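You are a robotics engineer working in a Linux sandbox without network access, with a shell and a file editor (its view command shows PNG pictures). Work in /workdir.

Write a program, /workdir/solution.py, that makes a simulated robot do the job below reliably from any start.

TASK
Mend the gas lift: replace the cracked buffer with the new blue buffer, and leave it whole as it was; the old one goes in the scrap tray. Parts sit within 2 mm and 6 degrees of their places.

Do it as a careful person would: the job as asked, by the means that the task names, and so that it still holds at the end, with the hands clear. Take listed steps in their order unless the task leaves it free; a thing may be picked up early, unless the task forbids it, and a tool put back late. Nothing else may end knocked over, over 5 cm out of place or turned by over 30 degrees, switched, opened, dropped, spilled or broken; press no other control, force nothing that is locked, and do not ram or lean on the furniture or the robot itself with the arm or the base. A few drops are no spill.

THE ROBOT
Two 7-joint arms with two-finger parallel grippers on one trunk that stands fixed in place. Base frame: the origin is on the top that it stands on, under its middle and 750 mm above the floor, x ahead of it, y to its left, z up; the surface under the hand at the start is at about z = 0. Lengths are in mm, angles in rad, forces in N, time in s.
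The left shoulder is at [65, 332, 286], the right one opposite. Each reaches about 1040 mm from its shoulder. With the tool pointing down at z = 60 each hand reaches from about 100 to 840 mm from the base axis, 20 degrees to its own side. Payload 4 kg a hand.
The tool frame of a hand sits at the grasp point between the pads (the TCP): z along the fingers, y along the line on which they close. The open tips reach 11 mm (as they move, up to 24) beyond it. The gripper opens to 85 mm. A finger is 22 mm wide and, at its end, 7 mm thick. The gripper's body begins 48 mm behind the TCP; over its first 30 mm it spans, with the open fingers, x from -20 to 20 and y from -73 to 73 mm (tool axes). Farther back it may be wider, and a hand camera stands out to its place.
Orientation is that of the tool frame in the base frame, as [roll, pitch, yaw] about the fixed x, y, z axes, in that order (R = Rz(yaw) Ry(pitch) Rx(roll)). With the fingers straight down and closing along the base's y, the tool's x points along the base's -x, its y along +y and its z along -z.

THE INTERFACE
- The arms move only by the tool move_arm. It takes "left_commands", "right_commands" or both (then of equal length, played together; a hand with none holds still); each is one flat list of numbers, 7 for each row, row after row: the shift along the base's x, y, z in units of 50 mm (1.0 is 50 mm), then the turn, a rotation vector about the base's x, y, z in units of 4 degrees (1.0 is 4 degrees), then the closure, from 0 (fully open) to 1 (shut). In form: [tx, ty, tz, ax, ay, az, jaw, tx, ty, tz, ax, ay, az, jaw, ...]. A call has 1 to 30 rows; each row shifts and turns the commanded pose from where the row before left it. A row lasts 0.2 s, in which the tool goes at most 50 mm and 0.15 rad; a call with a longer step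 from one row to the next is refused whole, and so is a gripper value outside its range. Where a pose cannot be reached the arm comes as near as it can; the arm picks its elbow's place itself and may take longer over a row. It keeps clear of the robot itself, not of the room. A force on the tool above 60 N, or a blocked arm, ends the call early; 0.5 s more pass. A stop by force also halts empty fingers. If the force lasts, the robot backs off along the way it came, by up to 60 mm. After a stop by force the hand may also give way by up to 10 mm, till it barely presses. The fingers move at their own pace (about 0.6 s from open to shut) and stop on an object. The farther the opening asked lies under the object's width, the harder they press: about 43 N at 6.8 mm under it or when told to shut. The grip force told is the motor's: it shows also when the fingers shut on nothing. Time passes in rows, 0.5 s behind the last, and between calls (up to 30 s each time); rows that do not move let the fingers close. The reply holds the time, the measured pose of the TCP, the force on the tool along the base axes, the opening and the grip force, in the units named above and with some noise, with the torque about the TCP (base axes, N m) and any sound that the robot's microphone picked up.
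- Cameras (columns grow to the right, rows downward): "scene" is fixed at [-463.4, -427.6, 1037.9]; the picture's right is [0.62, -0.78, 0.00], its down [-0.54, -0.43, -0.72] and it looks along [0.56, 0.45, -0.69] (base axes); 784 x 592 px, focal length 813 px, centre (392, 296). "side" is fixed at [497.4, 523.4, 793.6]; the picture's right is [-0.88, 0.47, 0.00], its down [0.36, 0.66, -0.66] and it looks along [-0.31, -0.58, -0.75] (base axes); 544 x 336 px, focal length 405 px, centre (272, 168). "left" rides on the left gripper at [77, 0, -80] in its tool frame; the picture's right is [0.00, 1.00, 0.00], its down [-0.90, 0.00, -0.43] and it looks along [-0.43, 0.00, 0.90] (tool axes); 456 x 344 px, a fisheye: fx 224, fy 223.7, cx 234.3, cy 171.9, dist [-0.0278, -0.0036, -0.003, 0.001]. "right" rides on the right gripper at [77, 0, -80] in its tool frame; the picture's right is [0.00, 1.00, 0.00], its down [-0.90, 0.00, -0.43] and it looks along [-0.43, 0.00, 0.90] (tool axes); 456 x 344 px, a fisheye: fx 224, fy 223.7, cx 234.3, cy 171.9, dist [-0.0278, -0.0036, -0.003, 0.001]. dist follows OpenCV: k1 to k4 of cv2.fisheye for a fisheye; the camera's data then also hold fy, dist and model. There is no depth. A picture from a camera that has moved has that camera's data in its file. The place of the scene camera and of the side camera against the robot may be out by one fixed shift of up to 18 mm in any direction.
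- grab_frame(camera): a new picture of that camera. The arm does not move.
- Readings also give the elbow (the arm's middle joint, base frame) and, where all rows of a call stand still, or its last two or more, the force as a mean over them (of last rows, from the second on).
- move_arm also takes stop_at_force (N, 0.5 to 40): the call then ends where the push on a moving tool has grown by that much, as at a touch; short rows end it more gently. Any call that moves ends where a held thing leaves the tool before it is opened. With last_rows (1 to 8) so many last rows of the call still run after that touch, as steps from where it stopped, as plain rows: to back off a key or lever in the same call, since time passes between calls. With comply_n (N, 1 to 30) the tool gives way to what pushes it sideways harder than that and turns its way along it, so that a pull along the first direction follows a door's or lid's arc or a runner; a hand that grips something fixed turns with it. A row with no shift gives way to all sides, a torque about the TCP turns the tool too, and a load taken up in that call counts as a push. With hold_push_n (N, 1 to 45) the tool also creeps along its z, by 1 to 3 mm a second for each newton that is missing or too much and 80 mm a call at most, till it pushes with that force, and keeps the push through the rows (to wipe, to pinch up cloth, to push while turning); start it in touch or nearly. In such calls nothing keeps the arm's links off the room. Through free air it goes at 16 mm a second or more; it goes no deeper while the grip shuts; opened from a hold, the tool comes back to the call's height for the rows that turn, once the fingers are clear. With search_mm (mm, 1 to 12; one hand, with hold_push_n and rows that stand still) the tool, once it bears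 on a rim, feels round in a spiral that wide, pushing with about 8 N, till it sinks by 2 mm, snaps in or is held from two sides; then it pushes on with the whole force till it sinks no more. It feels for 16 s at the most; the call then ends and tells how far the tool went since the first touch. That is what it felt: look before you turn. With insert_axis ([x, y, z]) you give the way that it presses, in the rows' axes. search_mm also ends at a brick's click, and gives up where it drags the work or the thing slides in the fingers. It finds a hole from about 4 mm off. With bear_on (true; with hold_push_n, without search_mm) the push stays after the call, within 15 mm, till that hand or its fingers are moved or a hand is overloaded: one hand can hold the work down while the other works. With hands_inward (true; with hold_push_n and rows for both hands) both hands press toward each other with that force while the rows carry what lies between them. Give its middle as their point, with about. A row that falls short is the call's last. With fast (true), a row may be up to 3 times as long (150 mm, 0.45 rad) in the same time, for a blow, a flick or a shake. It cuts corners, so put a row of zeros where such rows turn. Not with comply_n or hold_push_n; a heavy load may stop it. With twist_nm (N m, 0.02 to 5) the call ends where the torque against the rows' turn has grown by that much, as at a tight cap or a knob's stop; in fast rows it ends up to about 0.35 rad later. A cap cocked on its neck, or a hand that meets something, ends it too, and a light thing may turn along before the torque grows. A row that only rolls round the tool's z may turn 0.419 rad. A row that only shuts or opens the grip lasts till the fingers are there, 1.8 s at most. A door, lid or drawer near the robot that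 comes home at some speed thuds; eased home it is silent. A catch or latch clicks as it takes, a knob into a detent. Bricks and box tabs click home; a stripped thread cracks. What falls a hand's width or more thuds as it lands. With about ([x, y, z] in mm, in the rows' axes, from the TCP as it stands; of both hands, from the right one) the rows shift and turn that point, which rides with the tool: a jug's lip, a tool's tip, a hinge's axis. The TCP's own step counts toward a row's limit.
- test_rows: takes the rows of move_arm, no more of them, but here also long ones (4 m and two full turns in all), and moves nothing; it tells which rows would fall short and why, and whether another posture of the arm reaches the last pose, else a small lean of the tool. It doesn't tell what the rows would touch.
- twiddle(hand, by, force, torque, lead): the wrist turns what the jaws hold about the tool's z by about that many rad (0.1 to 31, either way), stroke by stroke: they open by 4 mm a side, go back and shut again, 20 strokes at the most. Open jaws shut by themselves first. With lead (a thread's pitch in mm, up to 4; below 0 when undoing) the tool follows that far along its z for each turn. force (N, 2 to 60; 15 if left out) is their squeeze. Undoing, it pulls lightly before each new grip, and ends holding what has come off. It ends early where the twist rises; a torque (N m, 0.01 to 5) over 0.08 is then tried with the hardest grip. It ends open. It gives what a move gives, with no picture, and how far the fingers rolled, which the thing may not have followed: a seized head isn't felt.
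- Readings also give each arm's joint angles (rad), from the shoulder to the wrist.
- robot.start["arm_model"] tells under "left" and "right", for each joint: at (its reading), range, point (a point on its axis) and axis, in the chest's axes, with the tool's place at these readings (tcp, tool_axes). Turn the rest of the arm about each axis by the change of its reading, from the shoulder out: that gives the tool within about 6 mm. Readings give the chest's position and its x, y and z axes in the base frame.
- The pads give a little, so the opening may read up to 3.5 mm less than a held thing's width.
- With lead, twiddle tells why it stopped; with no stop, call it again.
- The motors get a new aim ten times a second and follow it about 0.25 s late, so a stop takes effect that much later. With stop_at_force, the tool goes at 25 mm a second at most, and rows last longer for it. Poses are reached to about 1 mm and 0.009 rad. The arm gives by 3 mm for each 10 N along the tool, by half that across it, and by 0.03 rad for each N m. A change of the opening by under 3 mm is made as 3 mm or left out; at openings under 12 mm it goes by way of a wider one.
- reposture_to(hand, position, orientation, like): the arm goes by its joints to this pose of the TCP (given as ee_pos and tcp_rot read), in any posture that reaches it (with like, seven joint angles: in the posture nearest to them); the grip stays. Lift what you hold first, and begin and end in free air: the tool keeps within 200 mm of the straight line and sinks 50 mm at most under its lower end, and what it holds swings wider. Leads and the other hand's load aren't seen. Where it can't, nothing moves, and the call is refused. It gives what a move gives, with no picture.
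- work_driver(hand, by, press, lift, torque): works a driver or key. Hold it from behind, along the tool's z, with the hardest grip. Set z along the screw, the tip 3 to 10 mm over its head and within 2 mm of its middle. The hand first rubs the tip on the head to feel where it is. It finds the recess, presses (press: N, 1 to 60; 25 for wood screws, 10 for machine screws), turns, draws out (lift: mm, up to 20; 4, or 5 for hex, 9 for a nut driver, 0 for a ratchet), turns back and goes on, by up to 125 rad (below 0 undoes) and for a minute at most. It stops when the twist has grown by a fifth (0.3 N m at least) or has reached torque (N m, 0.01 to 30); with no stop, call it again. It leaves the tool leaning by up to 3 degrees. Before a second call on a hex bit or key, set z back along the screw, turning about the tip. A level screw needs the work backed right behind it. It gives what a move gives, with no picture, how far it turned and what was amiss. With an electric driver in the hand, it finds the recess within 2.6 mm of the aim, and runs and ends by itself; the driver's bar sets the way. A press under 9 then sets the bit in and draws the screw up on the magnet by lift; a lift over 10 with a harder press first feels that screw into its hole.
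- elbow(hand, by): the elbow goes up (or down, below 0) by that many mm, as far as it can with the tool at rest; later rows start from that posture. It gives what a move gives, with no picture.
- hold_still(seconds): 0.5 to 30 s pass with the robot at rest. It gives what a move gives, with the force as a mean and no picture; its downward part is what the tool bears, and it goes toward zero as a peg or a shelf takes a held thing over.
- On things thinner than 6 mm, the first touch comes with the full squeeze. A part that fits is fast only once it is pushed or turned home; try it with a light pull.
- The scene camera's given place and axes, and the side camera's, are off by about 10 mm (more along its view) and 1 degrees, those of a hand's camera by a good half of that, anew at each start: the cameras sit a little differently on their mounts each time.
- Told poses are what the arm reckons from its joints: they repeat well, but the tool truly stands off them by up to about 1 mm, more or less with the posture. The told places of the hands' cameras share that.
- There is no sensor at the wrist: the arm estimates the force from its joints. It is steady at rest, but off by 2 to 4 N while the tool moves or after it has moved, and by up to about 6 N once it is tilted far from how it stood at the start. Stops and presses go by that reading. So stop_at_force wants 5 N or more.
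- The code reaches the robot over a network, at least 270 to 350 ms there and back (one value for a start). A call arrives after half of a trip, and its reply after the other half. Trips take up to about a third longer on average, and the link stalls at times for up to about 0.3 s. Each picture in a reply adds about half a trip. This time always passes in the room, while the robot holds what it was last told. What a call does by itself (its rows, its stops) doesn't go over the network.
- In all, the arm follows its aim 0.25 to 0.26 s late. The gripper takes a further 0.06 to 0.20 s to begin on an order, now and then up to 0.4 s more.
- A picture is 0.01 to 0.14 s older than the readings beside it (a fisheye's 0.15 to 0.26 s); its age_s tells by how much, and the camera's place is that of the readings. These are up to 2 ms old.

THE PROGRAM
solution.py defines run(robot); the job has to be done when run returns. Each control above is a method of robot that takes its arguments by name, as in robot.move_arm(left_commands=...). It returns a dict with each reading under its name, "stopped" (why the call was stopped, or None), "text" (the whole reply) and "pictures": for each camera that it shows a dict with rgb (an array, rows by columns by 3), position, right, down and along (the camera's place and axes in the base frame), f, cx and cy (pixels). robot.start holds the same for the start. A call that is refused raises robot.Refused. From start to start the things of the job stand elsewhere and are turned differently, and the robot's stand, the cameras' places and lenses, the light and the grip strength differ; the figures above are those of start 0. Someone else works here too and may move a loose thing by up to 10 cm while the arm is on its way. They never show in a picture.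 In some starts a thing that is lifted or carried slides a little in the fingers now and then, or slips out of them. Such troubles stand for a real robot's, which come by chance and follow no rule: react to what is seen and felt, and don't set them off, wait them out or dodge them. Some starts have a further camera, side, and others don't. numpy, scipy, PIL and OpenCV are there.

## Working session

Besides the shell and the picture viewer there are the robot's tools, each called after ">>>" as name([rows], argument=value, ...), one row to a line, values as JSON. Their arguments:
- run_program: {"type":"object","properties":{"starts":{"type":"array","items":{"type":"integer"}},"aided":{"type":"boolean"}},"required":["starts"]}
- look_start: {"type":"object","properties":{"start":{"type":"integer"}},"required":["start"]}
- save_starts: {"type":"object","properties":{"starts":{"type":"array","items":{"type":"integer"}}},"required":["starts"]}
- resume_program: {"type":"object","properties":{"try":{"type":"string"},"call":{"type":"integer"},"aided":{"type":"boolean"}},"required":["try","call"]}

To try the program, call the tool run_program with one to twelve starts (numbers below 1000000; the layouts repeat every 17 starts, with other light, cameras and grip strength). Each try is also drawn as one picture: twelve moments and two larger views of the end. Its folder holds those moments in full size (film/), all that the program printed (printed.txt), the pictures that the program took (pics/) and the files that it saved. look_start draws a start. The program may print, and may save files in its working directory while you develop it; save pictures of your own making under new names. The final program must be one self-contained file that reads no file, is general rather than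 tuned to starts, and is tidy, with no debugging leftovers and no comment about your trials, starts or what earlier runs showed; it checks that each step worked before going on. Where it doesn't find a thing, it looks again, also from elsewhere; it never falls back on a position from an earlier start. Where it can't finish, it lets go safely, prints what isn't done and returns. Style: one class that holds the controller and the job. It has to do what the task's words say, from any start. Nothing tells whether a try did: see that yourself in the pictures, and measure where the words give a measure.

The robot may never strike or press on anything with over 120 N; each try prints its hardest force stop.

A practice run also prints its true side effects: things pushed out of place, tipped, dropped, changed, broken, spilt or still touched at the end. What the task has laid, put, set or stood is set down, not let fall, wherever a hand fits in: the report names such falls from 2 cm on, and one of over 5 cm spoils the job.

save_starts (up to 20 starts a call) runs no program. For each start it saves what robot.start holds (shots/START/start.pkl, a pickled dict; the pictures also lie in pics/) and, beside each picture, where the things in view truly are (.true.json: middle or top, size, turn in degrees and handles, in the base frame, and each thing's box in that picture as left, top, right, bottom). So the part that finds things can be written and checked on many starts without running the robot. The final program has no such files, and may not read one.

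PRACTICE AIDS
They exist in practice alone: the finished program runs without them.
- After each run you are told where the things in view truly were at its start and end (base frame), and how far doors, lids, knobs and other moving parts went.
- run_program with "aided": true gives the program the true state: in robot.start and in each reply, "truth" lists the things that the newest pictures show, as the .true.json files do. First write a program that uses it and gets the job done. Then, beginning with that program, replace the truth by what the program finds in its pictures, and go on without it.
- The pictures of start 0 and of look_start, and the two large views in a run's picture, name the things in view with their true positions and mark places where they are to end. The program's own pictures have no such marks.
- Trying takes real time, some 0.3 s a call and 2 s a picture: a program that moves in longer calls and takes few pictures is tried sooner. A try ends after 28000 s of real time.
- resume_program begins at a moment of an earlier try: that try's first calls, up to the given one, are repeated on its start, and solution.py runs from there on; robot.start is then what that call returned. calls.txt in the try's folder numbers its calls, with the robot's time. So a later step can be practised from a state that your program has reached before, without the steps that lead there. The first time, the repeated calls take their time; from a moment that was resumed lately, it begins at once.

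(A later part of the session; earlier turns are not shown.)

```bash
cd /workdir; cat core.py
```

```text
"""Mend a gas lift: strip it, swap its cracked buffer for the blue one and build it up again.

One arm does the job. A pose is (x, y, z, yaw, lean): fingers down, turned about the vertical and
leaning about the line on which they close. Lengths are in mm, angles in rad, forces in N.
"""
import re
from types import SimpleNamespace

import cv2
import numpy as np
from scipy.optimize import least_squares
from scipy.spatial.transform import Rotation

UP = np.array([0., 0., 1.])
RISE = np.array([0., 0., 1., 0., 0.])

FULL_OPENING = 85.
FINGER = 24.                    # fingertips beyond the tool point
UPPER_ARM, FOREARM = 421., 314.
WRIST = 309.5                   # wrist behind the tool point
REACH = 258., 718.              # easy range of the distance from shoulder to wrist
HAND = np.array([               # spheres round the hand, in the tool frame: x, y, z, radius
    [77, 0, -80, 42], [0, 45, -55, 32], [0, -45, -55, 32], [0, 0, -110, 55], [0, 0, -175, 85]], float)

ROD_TOP = 209.
BOARD_TOP = 9.
PEG_SEAT, PEG_TOP = 18., 25.
TRAY_FLOOR, TRAY_RIM = 4., 30.
HOVER = 28.                     # gap under a part, or under the fingertips, when looking
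CRUISE = 260., 355.             # range of heights for crossing the table
FLAT_LEAN = .15                 # upright fingers ride over a washer that lies flat; their corners pinch it
PATIENCE = 8                    # mishaps with one part before giving up

# From the top down: colour, radius, bore radius, height, seat on the rod, tool point above the underside,
# greatest lean of the tool.
PARTS = {
    'cap': ('red', 10., 0., 14., 199., 26.5, .45),
    'top washer': ('steel', 13., 5., 2., 196., 20.5, .15),
    'tube': ('black', 25., 0., 127., 65., 127., .3),
    'upper washer': ('steel', 13., 5., 2., 188., 20.3, .15),
    'bearing': ('brass', 11., 5., 6., 182., 25.5, .15),
    'lower washer': ('steel', 13., 5., 2., 180., 19.5, .15),
    'cracked buffer': ('brown', 11., 4.5, 18., 162., 28., .45),
    'new buffer': ('blue', 11., 4.5, 18., 162., 28., .45),
}

# Ranges of hue, saturation and value.
COLOURS = {
    'yellow': ((35, 58), (.47, 1), (.3, 1)),
    'wood': ((28, 58), (.17, .47), (.45, 1)),
    'green': ((80, 170), (.08, .5), (.25, 1)),
    'red': ((-15, 13), (.42, 1), (.18, 1)),
    'blue': ((200, 240), (.42, 1), (.2, 1)),
    'brown': ((10, 48), (.22, .7), (.12, .6)),
    'brass': ((15, 60), (.13, 1), (.3, 1)),
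    'steel': ((-60, 300), (0, .13), (.3, .9)),
    'black': ((-60, 300), (0, .5), (0, .33)),
}


def heading(angle):
    return np.stack([np.cos(angle), np.sin(angle)], -1)


def spin(angle):
    return np.array([[np.cos(angle), -np.sin(angle)], [np.sin(angle), np.cos(angle)]])


def at_height(xy, z):
    xy = np.asarray(xy, float)
    return np.concatenate([xy, np.broadcast_to(z, xy.shape[:-1])[..., None]], -1)


def grid(centre, span, step):
    steps = np.arange(-span, span + step / 2, step)
    return np.asarray(centre, float)[:2] + np.stack(np.meshgrid(steps, steps, indexing='ij'), -1)


def tool_axes(pose):
    return Rotation.from_euler('ZY', pose[3:5]).as_matrix() * [-1, 1, -1]


def as_view(picture):
    return SimpleNamespace(
        rgb=picture['rgb'], eye=np.array(picture['position'], float),
        axes=np.array([picture[axis] for axis in ('right', 'down', 'along')], float).T,
        focal=np.array([picture['f'], picture.get('fy', picture['f'])]),
        middle=np.array([picture['cx'], picture['cy']]),
        dist=picture['dist'] if picture.get('model') == 'fisheye' else None)


def remounted(view, mount):
    """The view with its camera shifted and turned in its own axes."""
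    return SimpleNamespace(**{**vars(view), 'eye': view.eye + view.axes @ mount[:3],
                              'axes': view.axes @ Rotation.from_rotvec(mount[3:6]).as_matrix()})


def project(view, points):
    local = (points - view.eye) @ view.axes
    radius = np.hypot(local[..., 0], local[..., 1]) + 1e-9
    angle = np.minimum(np.arctan2(radius, local[..., 2]), 1.4)
    spread = np.tan(angle) if view.dist is None else angle * np.polyval([*view.dist[::-1], 1], angle ** 2)
    return view.middle + view.focal * local[..., :2] * (spread / radius)[..., None]


def sample(image, pixels, how=cv2.INTER_CUBIC):
    pixels = pixels.astype(np.float32)
    return cv2.remap(image, pixels[..., 0], pixels[..., 1], how)


def coloured(view, colour, white=1.):
    smooth = cv2.GaussianBlur(np.float32(view.rgb / white / 255), (0, 0), .7)
    hsv = cv2.cvtColor(smooth, cv2.COLOR_RGB2HSV)
    hsv[..., 0] = (hsv[..., 0] + 60) % 360 - 60
    low, high = np.array(COLOURS[colour]).T
    return ((hsv >= low) & (hsv <= high)).all(-1).astype(np.float32)


def tinted(view, weights):
    return cv2.GaussianBlur(view.rgb.astype(np.float32) @ np.float32(weights), (0, 0), .6)


def colour_map(views, colour, points):
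    """For each point, the share of the views that see it in this colour."""
    votes = seen = 0
    for view in views:
        pixels = project(view, points)
        votes = votes + sample(coloured(view, colour), pixels, cv2.INTER_LINEAR)
        seen = seen + sample(np.float32(view.rgb.max(-1) > 45), pixels, cv2.INTER_LINEAR)
    return np.float32(votes / np.maximum(seen, 1))


def find_square(views, thing):
    """Rough (x, y, turn) of a flat square of one colour anywhere on the table, and a score up to 1."""
    cells = grid((350, 0), 760, 4)
    shares = colour_map(views, thing.colour, at_height(cells, thing.top))
    best = -1, None
    for turn in np.radians(np.arange(0, 90, 5)):
        beyond = abs(grid((0, 0), 180, 4) @ spin(turn)).max(-1) - thing.half.mean()
        inside, around = beyond < -4, (beyond > 6) & (beyond < 26)
        kernel = np.float32(inside / inside.sum() - around / around.sum())
        scores = cv2.filter2D(shares, -1, kernel, borderType=cv2.BORDER_CONSTANT)
        if scores.max() > best[0]:
            best = scores.max(), np.r_[cells.reshape(-1, 2)[scores.argmax()], turn]
    return best[1], best[0]


def traced(view, points, outward):
    """Pixels of points on level rims, and the rims' outward normals in the picture."""
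    pixels, ahead = project(view, np.array([points, points + .1 * np.cross(UP, outward)]))
    normals = (ahead - pixels)[..., ::-1] * [-1, 1]
    return pixels, normals / np.linalg.norm(normals, axis=-1, keepdims=True)


def silhouette(view, rim, outward, bottom, top):
    facing = ((view.eye[:2] - rim) * outward).sum(1) > 0
    return traced(view, at_height(rim, np.where(facing, bottom, top)), at_height(outward, 0))


def slab_outline(view, pose, half, top):
    sides = np.repeat(heading(np.arange(4) * np.pi / 2), 24, 0)
    along = np.tile(np.linspace(-.92, .92, 24), 4)[:, None] * sides @ spin(np.pi / 2)
    turn = spin(pose[2]).T
    return silhouette(view, pose[:2] + (sides + along) * half @ turn, sides @ turn, 0, top)


def round_outline(view, xy, radius, bottom, top):
    outward = heading(np.linspace(0, 2 * np.pi, 60, endpoint=False))
    return silhouette(view, xy + radius * outward, outward, bottom, top)


def find_edges(field, pixels, normals, reach):
    """Where the field falls most steeply along each normal, whether clearly so, and whether in view."""
    steps = np.arange(-reach - 1, reach + 1.01, .25)
    profile = sample(field, pixels[:, None] + steps[:, None] * normals[:, None])
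    fall = profile[:, :-8] - profile[:, 8:]
    strength = fall.max(1)
    near_peak = abs(np.arange(fall.shape[1]) - fall.argmax(1)[:, None]) <= 6
    weight = np.maximum(fall - .6 * strength[:, None], 0) * near_peak
    offset = weight @ steps[4:-4] / (weight.sum(1) + 1e-9)
    half = np.array(field.shape[::-1]) / 2
    in_view = (abs(pixels - half) < half - 5).all(1) & (np.linalg.norm(pixels - half, axis=1) < .92 * half[0])
    clear = strength > max(12, .4 * np.percentile(strength, 80))
    return pixels + offset[:, None] * normals, clear & in_view, in_view


def fit_outlines(fields, outlines, guess, spread, reaches):
    """Parameters that lay outlines(parameters) on the fields' edges, and the share of points that fit."""
    guess, spread = np.array(guess, float), np.array(spread, float)
    step = np.zeros(len(guess))
    for reach in reaches:
        lines = outlines(guess + step * spread)
        found = [find_edges(field, *line, reach) for field, line in zip(fields, lines)]
        targets, clear, in_view = (np.concatenate(column) for column in zip(*found))
        normals = np.concatenate([line[1] for line in lines])

        def misses(trial):
            pixels = np.concatenate([line[0] for line in outlines(guess + trial * spread)])
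            return np.r_[((pixels - targets) * normals).sum(1)[clear], .3 * trial]

        result = least_squares(misses, step, loss='cauchy', f_scale=max(.4, reach / 8), max_nfev=12)
        step = result.x
    fitting = (abs(result.fun[:clear.sum()]) < 1).sum()
    return guess + step * spread, fitting / max(in_view.sum(), len(in_view) / 2)


def rim_scores(view, centres, rims):
    """How well edges in the picture follow level circles (radius, height, all round?) about each centre."""
    image = cv2.GaussianBlur(view.rgb.astype(np.float32), (0, 0), .5)
    middle = centres.mean(0)
    points, outward = [], []
    for radius, height, all_round in rims:
        ways = at_height(heading(np.linspace(0, 2 * np.pi, 48 if radius > 6 else 24, endpoint=False)), 0)
        ways = ways[all_round | (ways @ (view.eye - middle) > radius)]
        points.append(radius * ways + height * UP)
        outward.append(ways)
    points = np.concatenate(points)
    normals = traced(view, middle + points, np.concatenate(outward))[1]
    pixels = project(view, centres[:, None] + points)
    across, along = (np.linalg.norm(sample(image, pixels + way) - sample(image, pixels - way), axis=-1)
                     for way in (.7 * normals, .7 * normals[:, ::-1] * [-1, 1]))
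    return ((across - along) / (across + along + 20)).mean(1)


def match_rims(view, xy, z, rims, span):
    """The best place within span of xy for a round thing whose underside is at z, and its score."""
    for reach, step in ((span, .75), (.8, .2)):
        centres = at_height(grid(xy, reach, step).reshape(-1, 2), z)
        scores = rim_scores(view, centres, rims)
        xy = centres[scores.argmax(), :2]
    return xy, scores.max()


def find_circles(view, radius, z):
    """The dozen likeliest places in a view for a level circle at this height."""
    cells = grid(view.eye, 360, 1.5)
    plan = sample(view.rgb.astype(np.float32), project(view, at_height(cells, z)))
    slope = np.gradient(plan, axis=0) + 1j * np.gradient(plan, axis=1)
    edges = (slope ** 2).sum(-1) / ((abs(slope) ** 2).sum(-1) + 60)
    offsets = grid((0, 0), 30, 1.5) @ [1, 1j]
    ring = np.exp(-((abs(offsets) - radius) / 1.3) ** 2 + 2j * np.angle(offsets))
    scores = cv2.filter2D(edges.real, -1, ring.real) + cv2.filter2D(edges.imag, -1, ring.imag)
    peaks = scores == cv2.dilate(scores, np.ones((13, 13)))
    return cells[peaks][np.argsort(-scores[peaks])[:12]]


class GasLiftRepair:
    """Drives one arm and its camera through the repair. A step that can't be done raises RuntimeError."""

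    def __init__(self, robot):
        self.robot = robot
        self.reading = robot.start
        self.heard = []

        self.hand = self.shoulder = self.untwisted = self.work_yaw = None
        self.aim = self.axes = None             # the commanded pose and its tool axes
        self.opening = FULL_OPENING
        self.held = None
        self.hang = FINGER                      # how far under the tool point the held part ends
        self.ahead = 0.                         # how far ahead of the tool point it was gripped

        self.tool_in_camera = None
        self.mount = np.zeros(6)
        self.white = np.ones(3)
        self.jaw_middles = [0.]
        self.views = []

        self.stand = self.slab('stand', 'yellow', (1, 0, -1), (70, 70), 10.)
        self.board = self.slab('peg board', 'wood', (1, -.7, -.3), (97.5, 97.5), BOARD_TOP)
        self.tray = self.slab('scrap tray', 'red', (1, -1, 0), (55, 55), 20.)
        self.rod = None
        self.pegs = []
        self.parts = [self.part(name, *details) for name, details in PARTS.items()]
        self.cap, _, self.tube, self.greasy_washer, _, _, self.old_buffer, self.new_buffer = self.parts
        self.covering = self.parts[:-2]
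        self.hiding_place = None                # under the tube, where a washer that clung in it falls out

    @staticmethod
    def slab(name, colour, tint, half, top):
        return SimpleNamespace(name=name, colour=colour, tint=tint, half=np.array(half, float), top=top, pose=None)

    @staticmethod
    def part(name, colour, radius, bore, height, seat, hang, lean):
        underside, top = (2., 4.) if name == 'bearing' else (0., height)
        rims = [(radius, top, True)]
        if name != 'tube':
            rims.append((radius, underside, False))
        if bore:
            rims.append((bore, top, True))
        ways = heading(np.linspace(0, 2 * np.pi, 24, endpoint=False))
        face = at_height(np.linspace(.6 * radius * ways, .85 * radius * ways, 3), top)
        return SimpleNamespace(name=name, colour=colour, radius=radius, height=height, seat=seat, hang=hang,
                               lean=lean, rims=rims, face=face, site=None, trim=0., mishaps=0)

    @staticmethod
    def site(base, xy, z, top=0., pinned=False):
        """A place for a part's underside, on base or on the table, with a top to clear; a pin's, if pinned."""
        spot = np.array(xy, float) if base is None else (xy - base.pose[:2]) @ spin(base.pose[2])
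        return SimpleNamespace(base=base, spot=spot, z=z, top=top, pinned=pinned)

    @staticmethod
    def where(site):
        return site.spot if site.base is None else site.base.pose[:2] + spin(site.base.pose[2]) @ site.spot

    def seat(self, part):
        return self.site(self.stand, self.where(self.rod), part.seat, ROD_TOP, True)

    def is_seat(self, site):
        return site is not None and site.pinned and site.base is self.stand

    @staticmethod
    def is_flat(part, site):
        return part.height < 3 and not site.pinned

    # The arm

    def read(self, name):
        return self.reading[f'{self.hand}_{name}']

    def use_arm(self, hand):
        self.hand = hand
        start = self.robot.start
        self.axes = Rotation.from_euler('xyz', self.read('tcp_rot')).as_matrix()
        self.aim = np.r_[self.read('ee_pos'), np.arctan2(-self.axes[0, 1], self.axes[1, 1]), 0.]
        self.shoulder = self.shoulder_of(hand)
        away = self.aim[:2] - self.shoulder[:2]
        twist = np.sign(start['arm_model'][hand]['axis'][6][2]) * self.read('joint angles')[6]
        turned = self.aim[3] - np.arctan2(away[1], away[0]) - twist
        self.untwisted = np.pi + 2 * np.pi * np.round((turned - np.pi) / (2 * np.pi))
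        view = as_view(start['pictures'][hand])
        self.tool_in_camera = (start[f'{hand}_ee_pos'] - view.eye) @ view.axes
< truncated lines 333-732 >
... well its rims match there; zero if the colour is wrong."""
        xy, score = match_rims(view, xy, z, part.rims, span)
        share = sample(coloured(view, part.colour, self.white), project(view, part.face + at_height(xy, z)),
                       cv2.INTER_LINEAR).mean()
        self.last_match = score, share  #D
        return xy, score * (share > (.55 if part.colour == 'steel' else .3))

    def sight(self, part, site, view):
        """The site of a part that shows at or near this one, or None."""
        xy, score = self.match(part, self.where(site), site.z, view, 3 if site.pinned else 7.5)
        self.dev('sight', part.name, 'seat' if self.is_seat(site) else site.z, xy - self.where(site), self.last_match)  #D
        if score < .15:
            return None
        return site if self.is_seat(site) else self.site(site.base, xy, site.z, site.top, site.pinned)

    def spot(self, part, view):
        """The site of a part anywhere in a view, or None."""
        taken = [self.where(site) for site in (self.rod, *self.pegs)]
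        taken += [self.where(other.site) for other in self.loose_parts()]
        sites = [self.ground(xy) for xy in find_circles(view, part.radius, 5 + part.rims[0][1])]
        sites = [site for site in sites if np.linalg.norm(taken - self.where(site), axis=1).min() > 14
                 and (site.base or self.bare_table(grid(site.spot, 20, 5)).mean() > .5)] + self.free_pegs(part)
        scores = [self.match(part, self.where(site), site.z, view, 7.5)[1] for site in sites]
        self.dev('spot', part.name, np.array(scores))  #D
        return self.sight(part, sites[np.argmax(scores)], view) if max(scores, default=0) > .27 else None

    def find(self, part):
        """Looks for a part that is not where it should be: under the tube, on the rod and all over the table."""
        if part is self.greasy_washer and self.hiding_place:
            part.site, self.hiding_place = self.hiding_place, None
            return
        last = self.aim[:2]
        around = self.stand.pose[:2] + 170 * heading(np.arange(6) * np.pi / 3 + part.mishaps / 2)
        for xy in (last, self.stand.pose[:2], self.board.pose[:2], self.tray.pose[:2], *around):
            try:
                view = self.overlook(xy, CRUISE[0])
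            except RuntimeError:
                continue
            for thing in (self.stand, self.board, self.tray):
                self.track(thing, view)
            if np.linalg.norm(self.aim[:2] - self.stand.pose[:2]) < 60:
                part.site = self.sight(part, self.seat(part), view)
            part.site = part.site or self.spot(part, view)
            if part.site:
                return
        raise RuntimeError(f'the {part.name} was not found')

    # Places for parts

    def free_pegs(self, part):
        """The pegs with room for a washer; other parts get none."""
        return [peg for peg in self.pegs if part.colour == 'steel' and all(
            np.linalg.norm(self.where(peg) - self.where(other.site)) > other.radius + part.radius + 4
            for other in self.loose_parts() if other is not part)]

    def parking(self, part):
        """Free places where a part can wait: pegs for washers, the table for the tube, else the bare board."""
        if part is self.tube:
            return self.free_table(part)
        if part.colour == 'steel':
            return self.free_pegs(part)
        things = self.obstacles()
        cells = self.board.pose[:2] + grid((0, 0), 70, 10).reshape(-1, 2) @ spin(self.board.pose[2]).T
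        rooms = (np.linalg.norm(cells[:, None] - things[:, :2], axis=-1) - things[:, 2]).min(1)
        costs = [self.strain(np.r_[xy, 35, self.work_yaw, 0], 40) + .2 * max(42 - room, 0) + 50 * (room < 18)
                 for xy, room in zip(cells, rooms)]
        return self.best_of(self.board, BOARD_TOP, 40, cells, costs)

    def free_table(self, part):
        cells = grid(self.stand.pose, 480, 5)
        green = cv2.morphologyEx(np.uint8(self.bare_table(cells)), cv2.MORPH_CLOSE, np.ones((2, 2), np.uint8))
        low = green.copy()
        for thing in (self.stand, self.board, self.tray):
            beyond = (abs((cells - thing.pose[:2]) @ spin(thing.pose[2])) - thing.half).max(-1)
            green[beyond < 0], low[beyond < 25] = 0, 1
        for other in self.loose_parts():
            green[np.linalg.norm(cells - self.where(other.site), axis=-1) < 50] = 0
        room, headroom = (5 * cv2.distanceTransform(np.pad(free, 1), cv2.DIST_L2, 5)[1:-1:4, 1:-1:4].ravel()
                          for free in (green, low))
        cells = cells[::4, ::4].reshape(-1, 2)[room > 50]
        cramped = (np.maximum(95 - room, 0) + 1.5 * np.maximum(125 - headroom, 0))[room > 50]
        posts = np.array([self.shoulder_of('left')[:2], self.shoulder_of('right')[:2], (0, 0)])
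        costs = [self.strain(np.r_[xy, FINGER, self.work_yaw, 0], 300) + .05 * lack
                 + .03 * max(240 - np.linalg.norm(xy - posts, axis=1).min(), 0)
                 + .003 * np.linalg.norm(xy - self.stand.pose[:2]) for xy, lack in zip(cells, cramped)]
        return self.best_of(None, 0., 70, cells, costs)

    def best_of(self, base, z, apart, cells, costs):
        """Sites at the cheapest few cells that lie well apart."""
        chosen = []
        for index in np.argsort(costs):
            if len(chosen) < 3 and costs[index] < min(costs) + 4 and all(
                    np.linalg.norm(cells[index] - xy) > apart for xy in chosen):
                chosen.append(cells[index])
        self.dev('sites', np.array(chosen), min(costs))  #D
        return [self.site(base, xy, z) for xy in chosen]

    # Handling

    def look_at(self, site):
        """A view from above a site. It is an error if the thing that bears the site has been moved."""
        view, expected = self.look(), self.where(site)
        if site.base and not (self.track(site.base, view) and np.linalg.norm(self.where(site) - expected) < 25):
            raise RuntimeError(f'the {site.base.name} is not where it was')
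        return view

    def pick(self, part, pose):
        self.opening = self.opening_for(part)
        self.travel(pose + self.lift_at(part, part.site) * RISE)
        site = part.site = self.sight(part, part.site, self.look_at(part.site))
        if site is None:
            raise RuntimeError(f'the {part.name} is not where it was')
        pose = self.grasp_pose(part, site, *pose[3:])
        flat, width = self.is_flat(part, site), 2 * part.radius
        self.play(self.steps([pose + (self.aim[2] - pose[2] - 8) * RISE], 10))
        if self.feel_down(pose[2] - 3 * flat, [pose[2] - 2 * (not flat)]):
            if self.aim[2] > pose[2] + 3:
                raise RuntimeError(f'something is in the way of the {part.name}')
            if not flat:
                self.play([self.aim + 1.3 * RISE])
        self.set_jaws(*np.repeat(width + np.array([3.5, 0, -3.5] if flat else [6, 2.5, -1, -7]),
                                 [2, 2, 4] if flat else [2, 2, 3, 4]))
        self.dev('grip', part.name, self.read('width'), self.read('finger_force'), self.read('force'), self.read('ee_pos') - pose[:3])  #D
        too_wide = self.read('width') > width + 1.5
        if too_wide or self.read('width') < max(width - 3.5, self.opening + 1):
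            part.trim = np.clip(part.trim + (.9 if too_wide else -.9), -1.8, 1.8)
            raise RuntimeError(f'the {part.name} was not gripped')
        self.held, part.site = part, None
        self.hang, self.ahead = self.aim[2] - site.z, (self.where(site) - self.aim[:2]) @ heading(pose[3])
        start = self.aim
        self.play(self.steps([start + 16 * RISE], 1 if part is self.cap else 2))
        self.dev('lifted', self.read('force'), self.read('ee_pos') - self.aim[:3])  #D
        self.move(start + self.lift_at(part, site) * RISE, stride=12)

    def in_hand(self, view):
        """Where the held part is seen between the fingers, and whether it still sits as it was gripped."""
        part, turn, z = self.held, spin(self.aim[3]), view.tool[2] - self.hang
        gripped = view.tool[:2] + turn @ [self.ahead, 0]
        xy, score = self.match(part, gripped, z, view, 9)
        along, across = (xy - gripped) @ turn
        self.dev('in hand', part.name, along, across, self.last_match, self.read('width'))  #D
        if score < .2 or abs(across) > 2.5:
            return gripped, False
        self.jaw_middles.append(across)
        return gripped + turn @ [along, np.median(self.jaw_middles)], abs(along) < 3.5

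    def put(self, part, site, pose):
        pose = np.r_[self.where(site) - self.ahead * heading(pose[3]), site.z + self.hang, pose[3:]]
        self.travel(pose + self.lift_at(part, site) * RISE)
        view = self.look_at(site)
        xy, true_grip = self.in_hand(view)
        if self.is_seat(site) and not true_grip:
            raise RuntimeError(f'the {part.name} has slid in the fingers')
        pose[:2] = self.where(site) + view.tool[:2] - xy
        self.play(self.steps([pose + (self.aim[2] - pose[2] - 8) * RISE], 10))
        if site.pinned:
            self.thread(part, site, pose)
        elif not self.feel_down(pose[2] - 12, [pose[2]]) or self.aim[2] > pose[2] + 16:
            raise RuntimeError(f'the {part.name} did not come down on free ground')
        self.let_go()
        part.site = site
        if part is self.tube and site.base is None and self.is_seat(self.greasy_washer.site):
            self.hiding_place = site
            if 'thud' in self.heard:
                self.greasy_washer.site = None
        self.move(self.aim + self.lift_at(part, site) * RISE, stride=12)
        part.site = self.sight(part, site, self.look_at(site))
        if part.site is None:
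            raise RuntimeError(f'the {part.name} is not where it was put')

    def thread(self, part, site, pose):
        """Lowers the held part over the rod or a peg, down to the pose."""
        closing = part is self.cap
        entry = site.top + self.hang - (125 if part is self.tube else 0)
        touched = self.feel_down(pose[2] - 5, [entry, pose[2]])
        self.dev('down', touched, self.aim[2] - pose[2], self.aim[2] - entry, self.read('force'))  #D
        if touched and (closing or self.aim[2] > pose[2] + 1.5):
            self.feel_in(32 if closing else 8)
            self.dev('felt in', self.aim[:3] - pose[:3], self.read('force'), self.read('width'))  #D
        if not (closing and 'snap' in self.heard or touched and abs(self.aim[2] - pose[2]) < 3):
            raise RuntimeError(f'the {part.name} did not go down to its place')

    def let_go(self):
        part, self.held, self.hang = self.held, None, FINGER
        self.set_jaws(*np.repeat([2 * part.radius + 3, self.opening_for(part)], 3))

    def carry(self, part, targets):
        """Brings a part, which may be in the hand already, to the handiest of the targets."""
        target, start, end = self.plan(part, targets)
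        if not self.held:
            self.heard = []
            self.pick(part, start)
        self.put(part, target, end)

    def cap_is_fast(self):
        return [sound for sound in self.heard if sound != 'thud'][-1:] == ['snap']

    def press_cap(self):
        """Presses the cap home with the shut fingers."""
        site = self.cap.site
        yaw = self.grasps(self.cap, site, 0)[0][1][3]
        top = site.z + self.cap.height + FINGER
        self.opening = 0.
        self.travel(np.r_[self.where(site), top + HOVER, yaw, 0])
        self.look_at(site)
        self.move(np.r_[self.where(site), top + 12, yaw, 0], stride=10)
        if self.feel_down(top - 3, [top + 1]):
            self.dev('cap top', self.aim[2] - top)  #D
            self.press(45)
            self.dev('pressed', self.aim[2] - top, self.read('force'))  #D
        self.move(self.aim + HOVER * RISE, stride=10)
        if not self.cap_is_fast():
            self.carry(self.cap, [site])
        if not self.cap_is_fast():
            raise RuntimeError('the cap did not snap home')

    def back_off(self):
        """Rises clear of everything after a mishap, and looks where the stand, the board and the tray are."""
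        if not self.held:
            self.set_jaws(*[min(self.opening + 18, FULL_OPENING)] * 4)
        over_rod = np.linalg.norm(self.aim[:2] - self.stand.pose[:2]) < 60
        pose = np.r_[self.aim[:2], ROD_TOP + HOVER + self.hang if over_rod else CRUISE[0], self.aim[3:]]
        while not over_rod and pose[2] > self.aim[2] + 40 and self.overreach(pose) > 4:
            pose[2] -= 5
        self.move(pose, stride=12)
        view = self.look()
        for thing in (self.stand, self.board, self.tray):
            self.track(thing, view)

    # The job

    def next_step(self):
        """The part to see to next and what to do with it, from where all parts are; None when all is done."""
        def bring(part, targets):
            return part, lambda: self.carry(part, targets(part))

        if self.held:
            return bring(self.held, self.parking)
        for part in self.parts:
            if part.site is None:
                return part, lambda: self.find(part)
        for part in self.parts:
            if self.is_flat(part, part.site):
                covered = np.linalg.norm(self.where(part.site) - self.where(self.tube.site)) < 60
                return bring(self.tube if covered and not self.is_seat(self.tube.site) else part, self.parking)
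        if self.old_buffer.site.base is not self.tray:
            for part in self.covering:
                if self.is_seat(part.site):
                    return bring(part, self.parking)
            return bring(self.old_buffer, lambda _: [self.ground(self.tray.pose[:2])])
        for part in (self.new_buffer, *self.covering[::-1]):
            if not self.is_seat(part.site):
                return bring(part, lambda _: [self.seat(part)])
        return None if self.cap_is_fast() else (self.cap, self.press_cap)

    def mend(self):
        self.survey()
        self.choose_arm()
        self.calibrate()
        self.map_board()
        shaken = False
        while step := self.next_step():
            part, action = step
            try:
                if shaken:
                    shaken = False
                    self.back_off()
                else:
                    action()
            except (RuntimeError, self.robot.Refused) as mishap:
                self.dev('MISHAP', mishap, self.read('width'), self.aim)  #D
                self.robot.grab_frame(camera=self.hand); self.dev_picture()  #D
                part.mishaps += 1
                if part.mishaps > PATIENCE:
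                    raise
                shaken = True
        self.move(self.aim + 40 * RISE)

    def run(self):
        try:
            self.mend()
            print('The gas lift is mended.')
        except (RuntimeError, self.robot.Refused) as trouble:
            print(f'Not done: {trouble}.')


def run(robot):
    GasLiftRepair(robot).run()
```

```bash
cd /workdir; cat devtail.py build.py pbase.py; ls runs | tail -20
```

```text
np.set_printoptions(precision=2, suppress=True, linewidth=200)
class _Dev(GasLiftRepair):
    n = 0
    def dev(self, *a):
        def f(x):
            if isinstance(x, (float, np.floating)): return '%.2f' % x
            if isinstance(x, np.ndarray): return '[' + ' '.join('%.2f' % v for v in x.ravel()) + ']'
            if isinstance(x, tuple): return ' '.join(f(v) for v in x)
            if isinstance(x, dict): return ' '.join(k + ' ' + f(v) for k, v in x.items())
            return str(x)
        with open('log.txt', 'a') as o: o.write('%.0f p%d ' % (self.reading['time_s'], self.n) + ' '.join(f(x) for x in a) + '\n')
    def dev_picture(self):
        self.n += 1
        with open('poses.txt', 'a') as o: o.write(repr((self.n, self.hand, self.mount.tolist(), self.aim.tolist(), getattr(self, 'hang', 0), self.held.name if self.held else None, self.read('joint angles'), self.read('elbow'))) + '\n')
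    def dev_text(self):
        for l in self.reading['text'].split('\n'):
            if not l.startswith(('left_', 'right_', 'chest', 'time_s', 'left joints', 'right joints', 'stops so far')) and 'as much as was asked' not in l and l.strip(): self.dev('TEXT', l[:160])
def run(robot):
    j = _Dev(robot); j.run(); j.dev('END')
import sys
src=open('core.py').read()
if sys.argv[1:]==['final']:
    out=''.join(l for l in src.splitlines(True) if not l.rstrip().endswith('#D'))
else:
    out=src+open('devtail.py').read()+(open('pbase.py').read()+open(sys.argv[1]).read() if sys.argv[1:] else '')
compile(out,'solution.py','exec'); open('solution.py','w').write(out)
def resume(robot, hand, opening, mount=None):
    j=_Dev(robot); j.hand=hand; j.opening=opening
    j.axes=Rotation.from_euler('xyz',j.read('tcp_rot')).as_matrix()
    y,p,r=Rotation.from_matrix(j.axes*[-1,1,-1]).as_euler('ZYX'); j.aim=np.r_[j.read('ee_pos'),y,p]
    j.tool_in_camera=np.array([0,.9042*77-.4272*80,.4272*77+.9042*80])
    if mount is not None: j.mount=np.array(mount)
    return j
def truth(j,*names):
    r=j.robot.grab_frame(camera=j.hand); j.dev_picture()
    return [(t['name'],t.get('centre'),t.get('tilt')) for t in r.get('truth',[]) if any(n in t['name'] for n in names)]
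def heard(j):
    return [l for l in j.reading['text'].split('\n') if 'heard' in l or 'stopped' in l]
025_start14
025_start15
025_start2
025_start3
025_start5
025_start7
025_start8
025_start9
026_start0
026_start1
026_start10
026_start12
026_start13
026_start15
026_start16
026_start2
026_start3
026_start4
026_start5
026_start8
```

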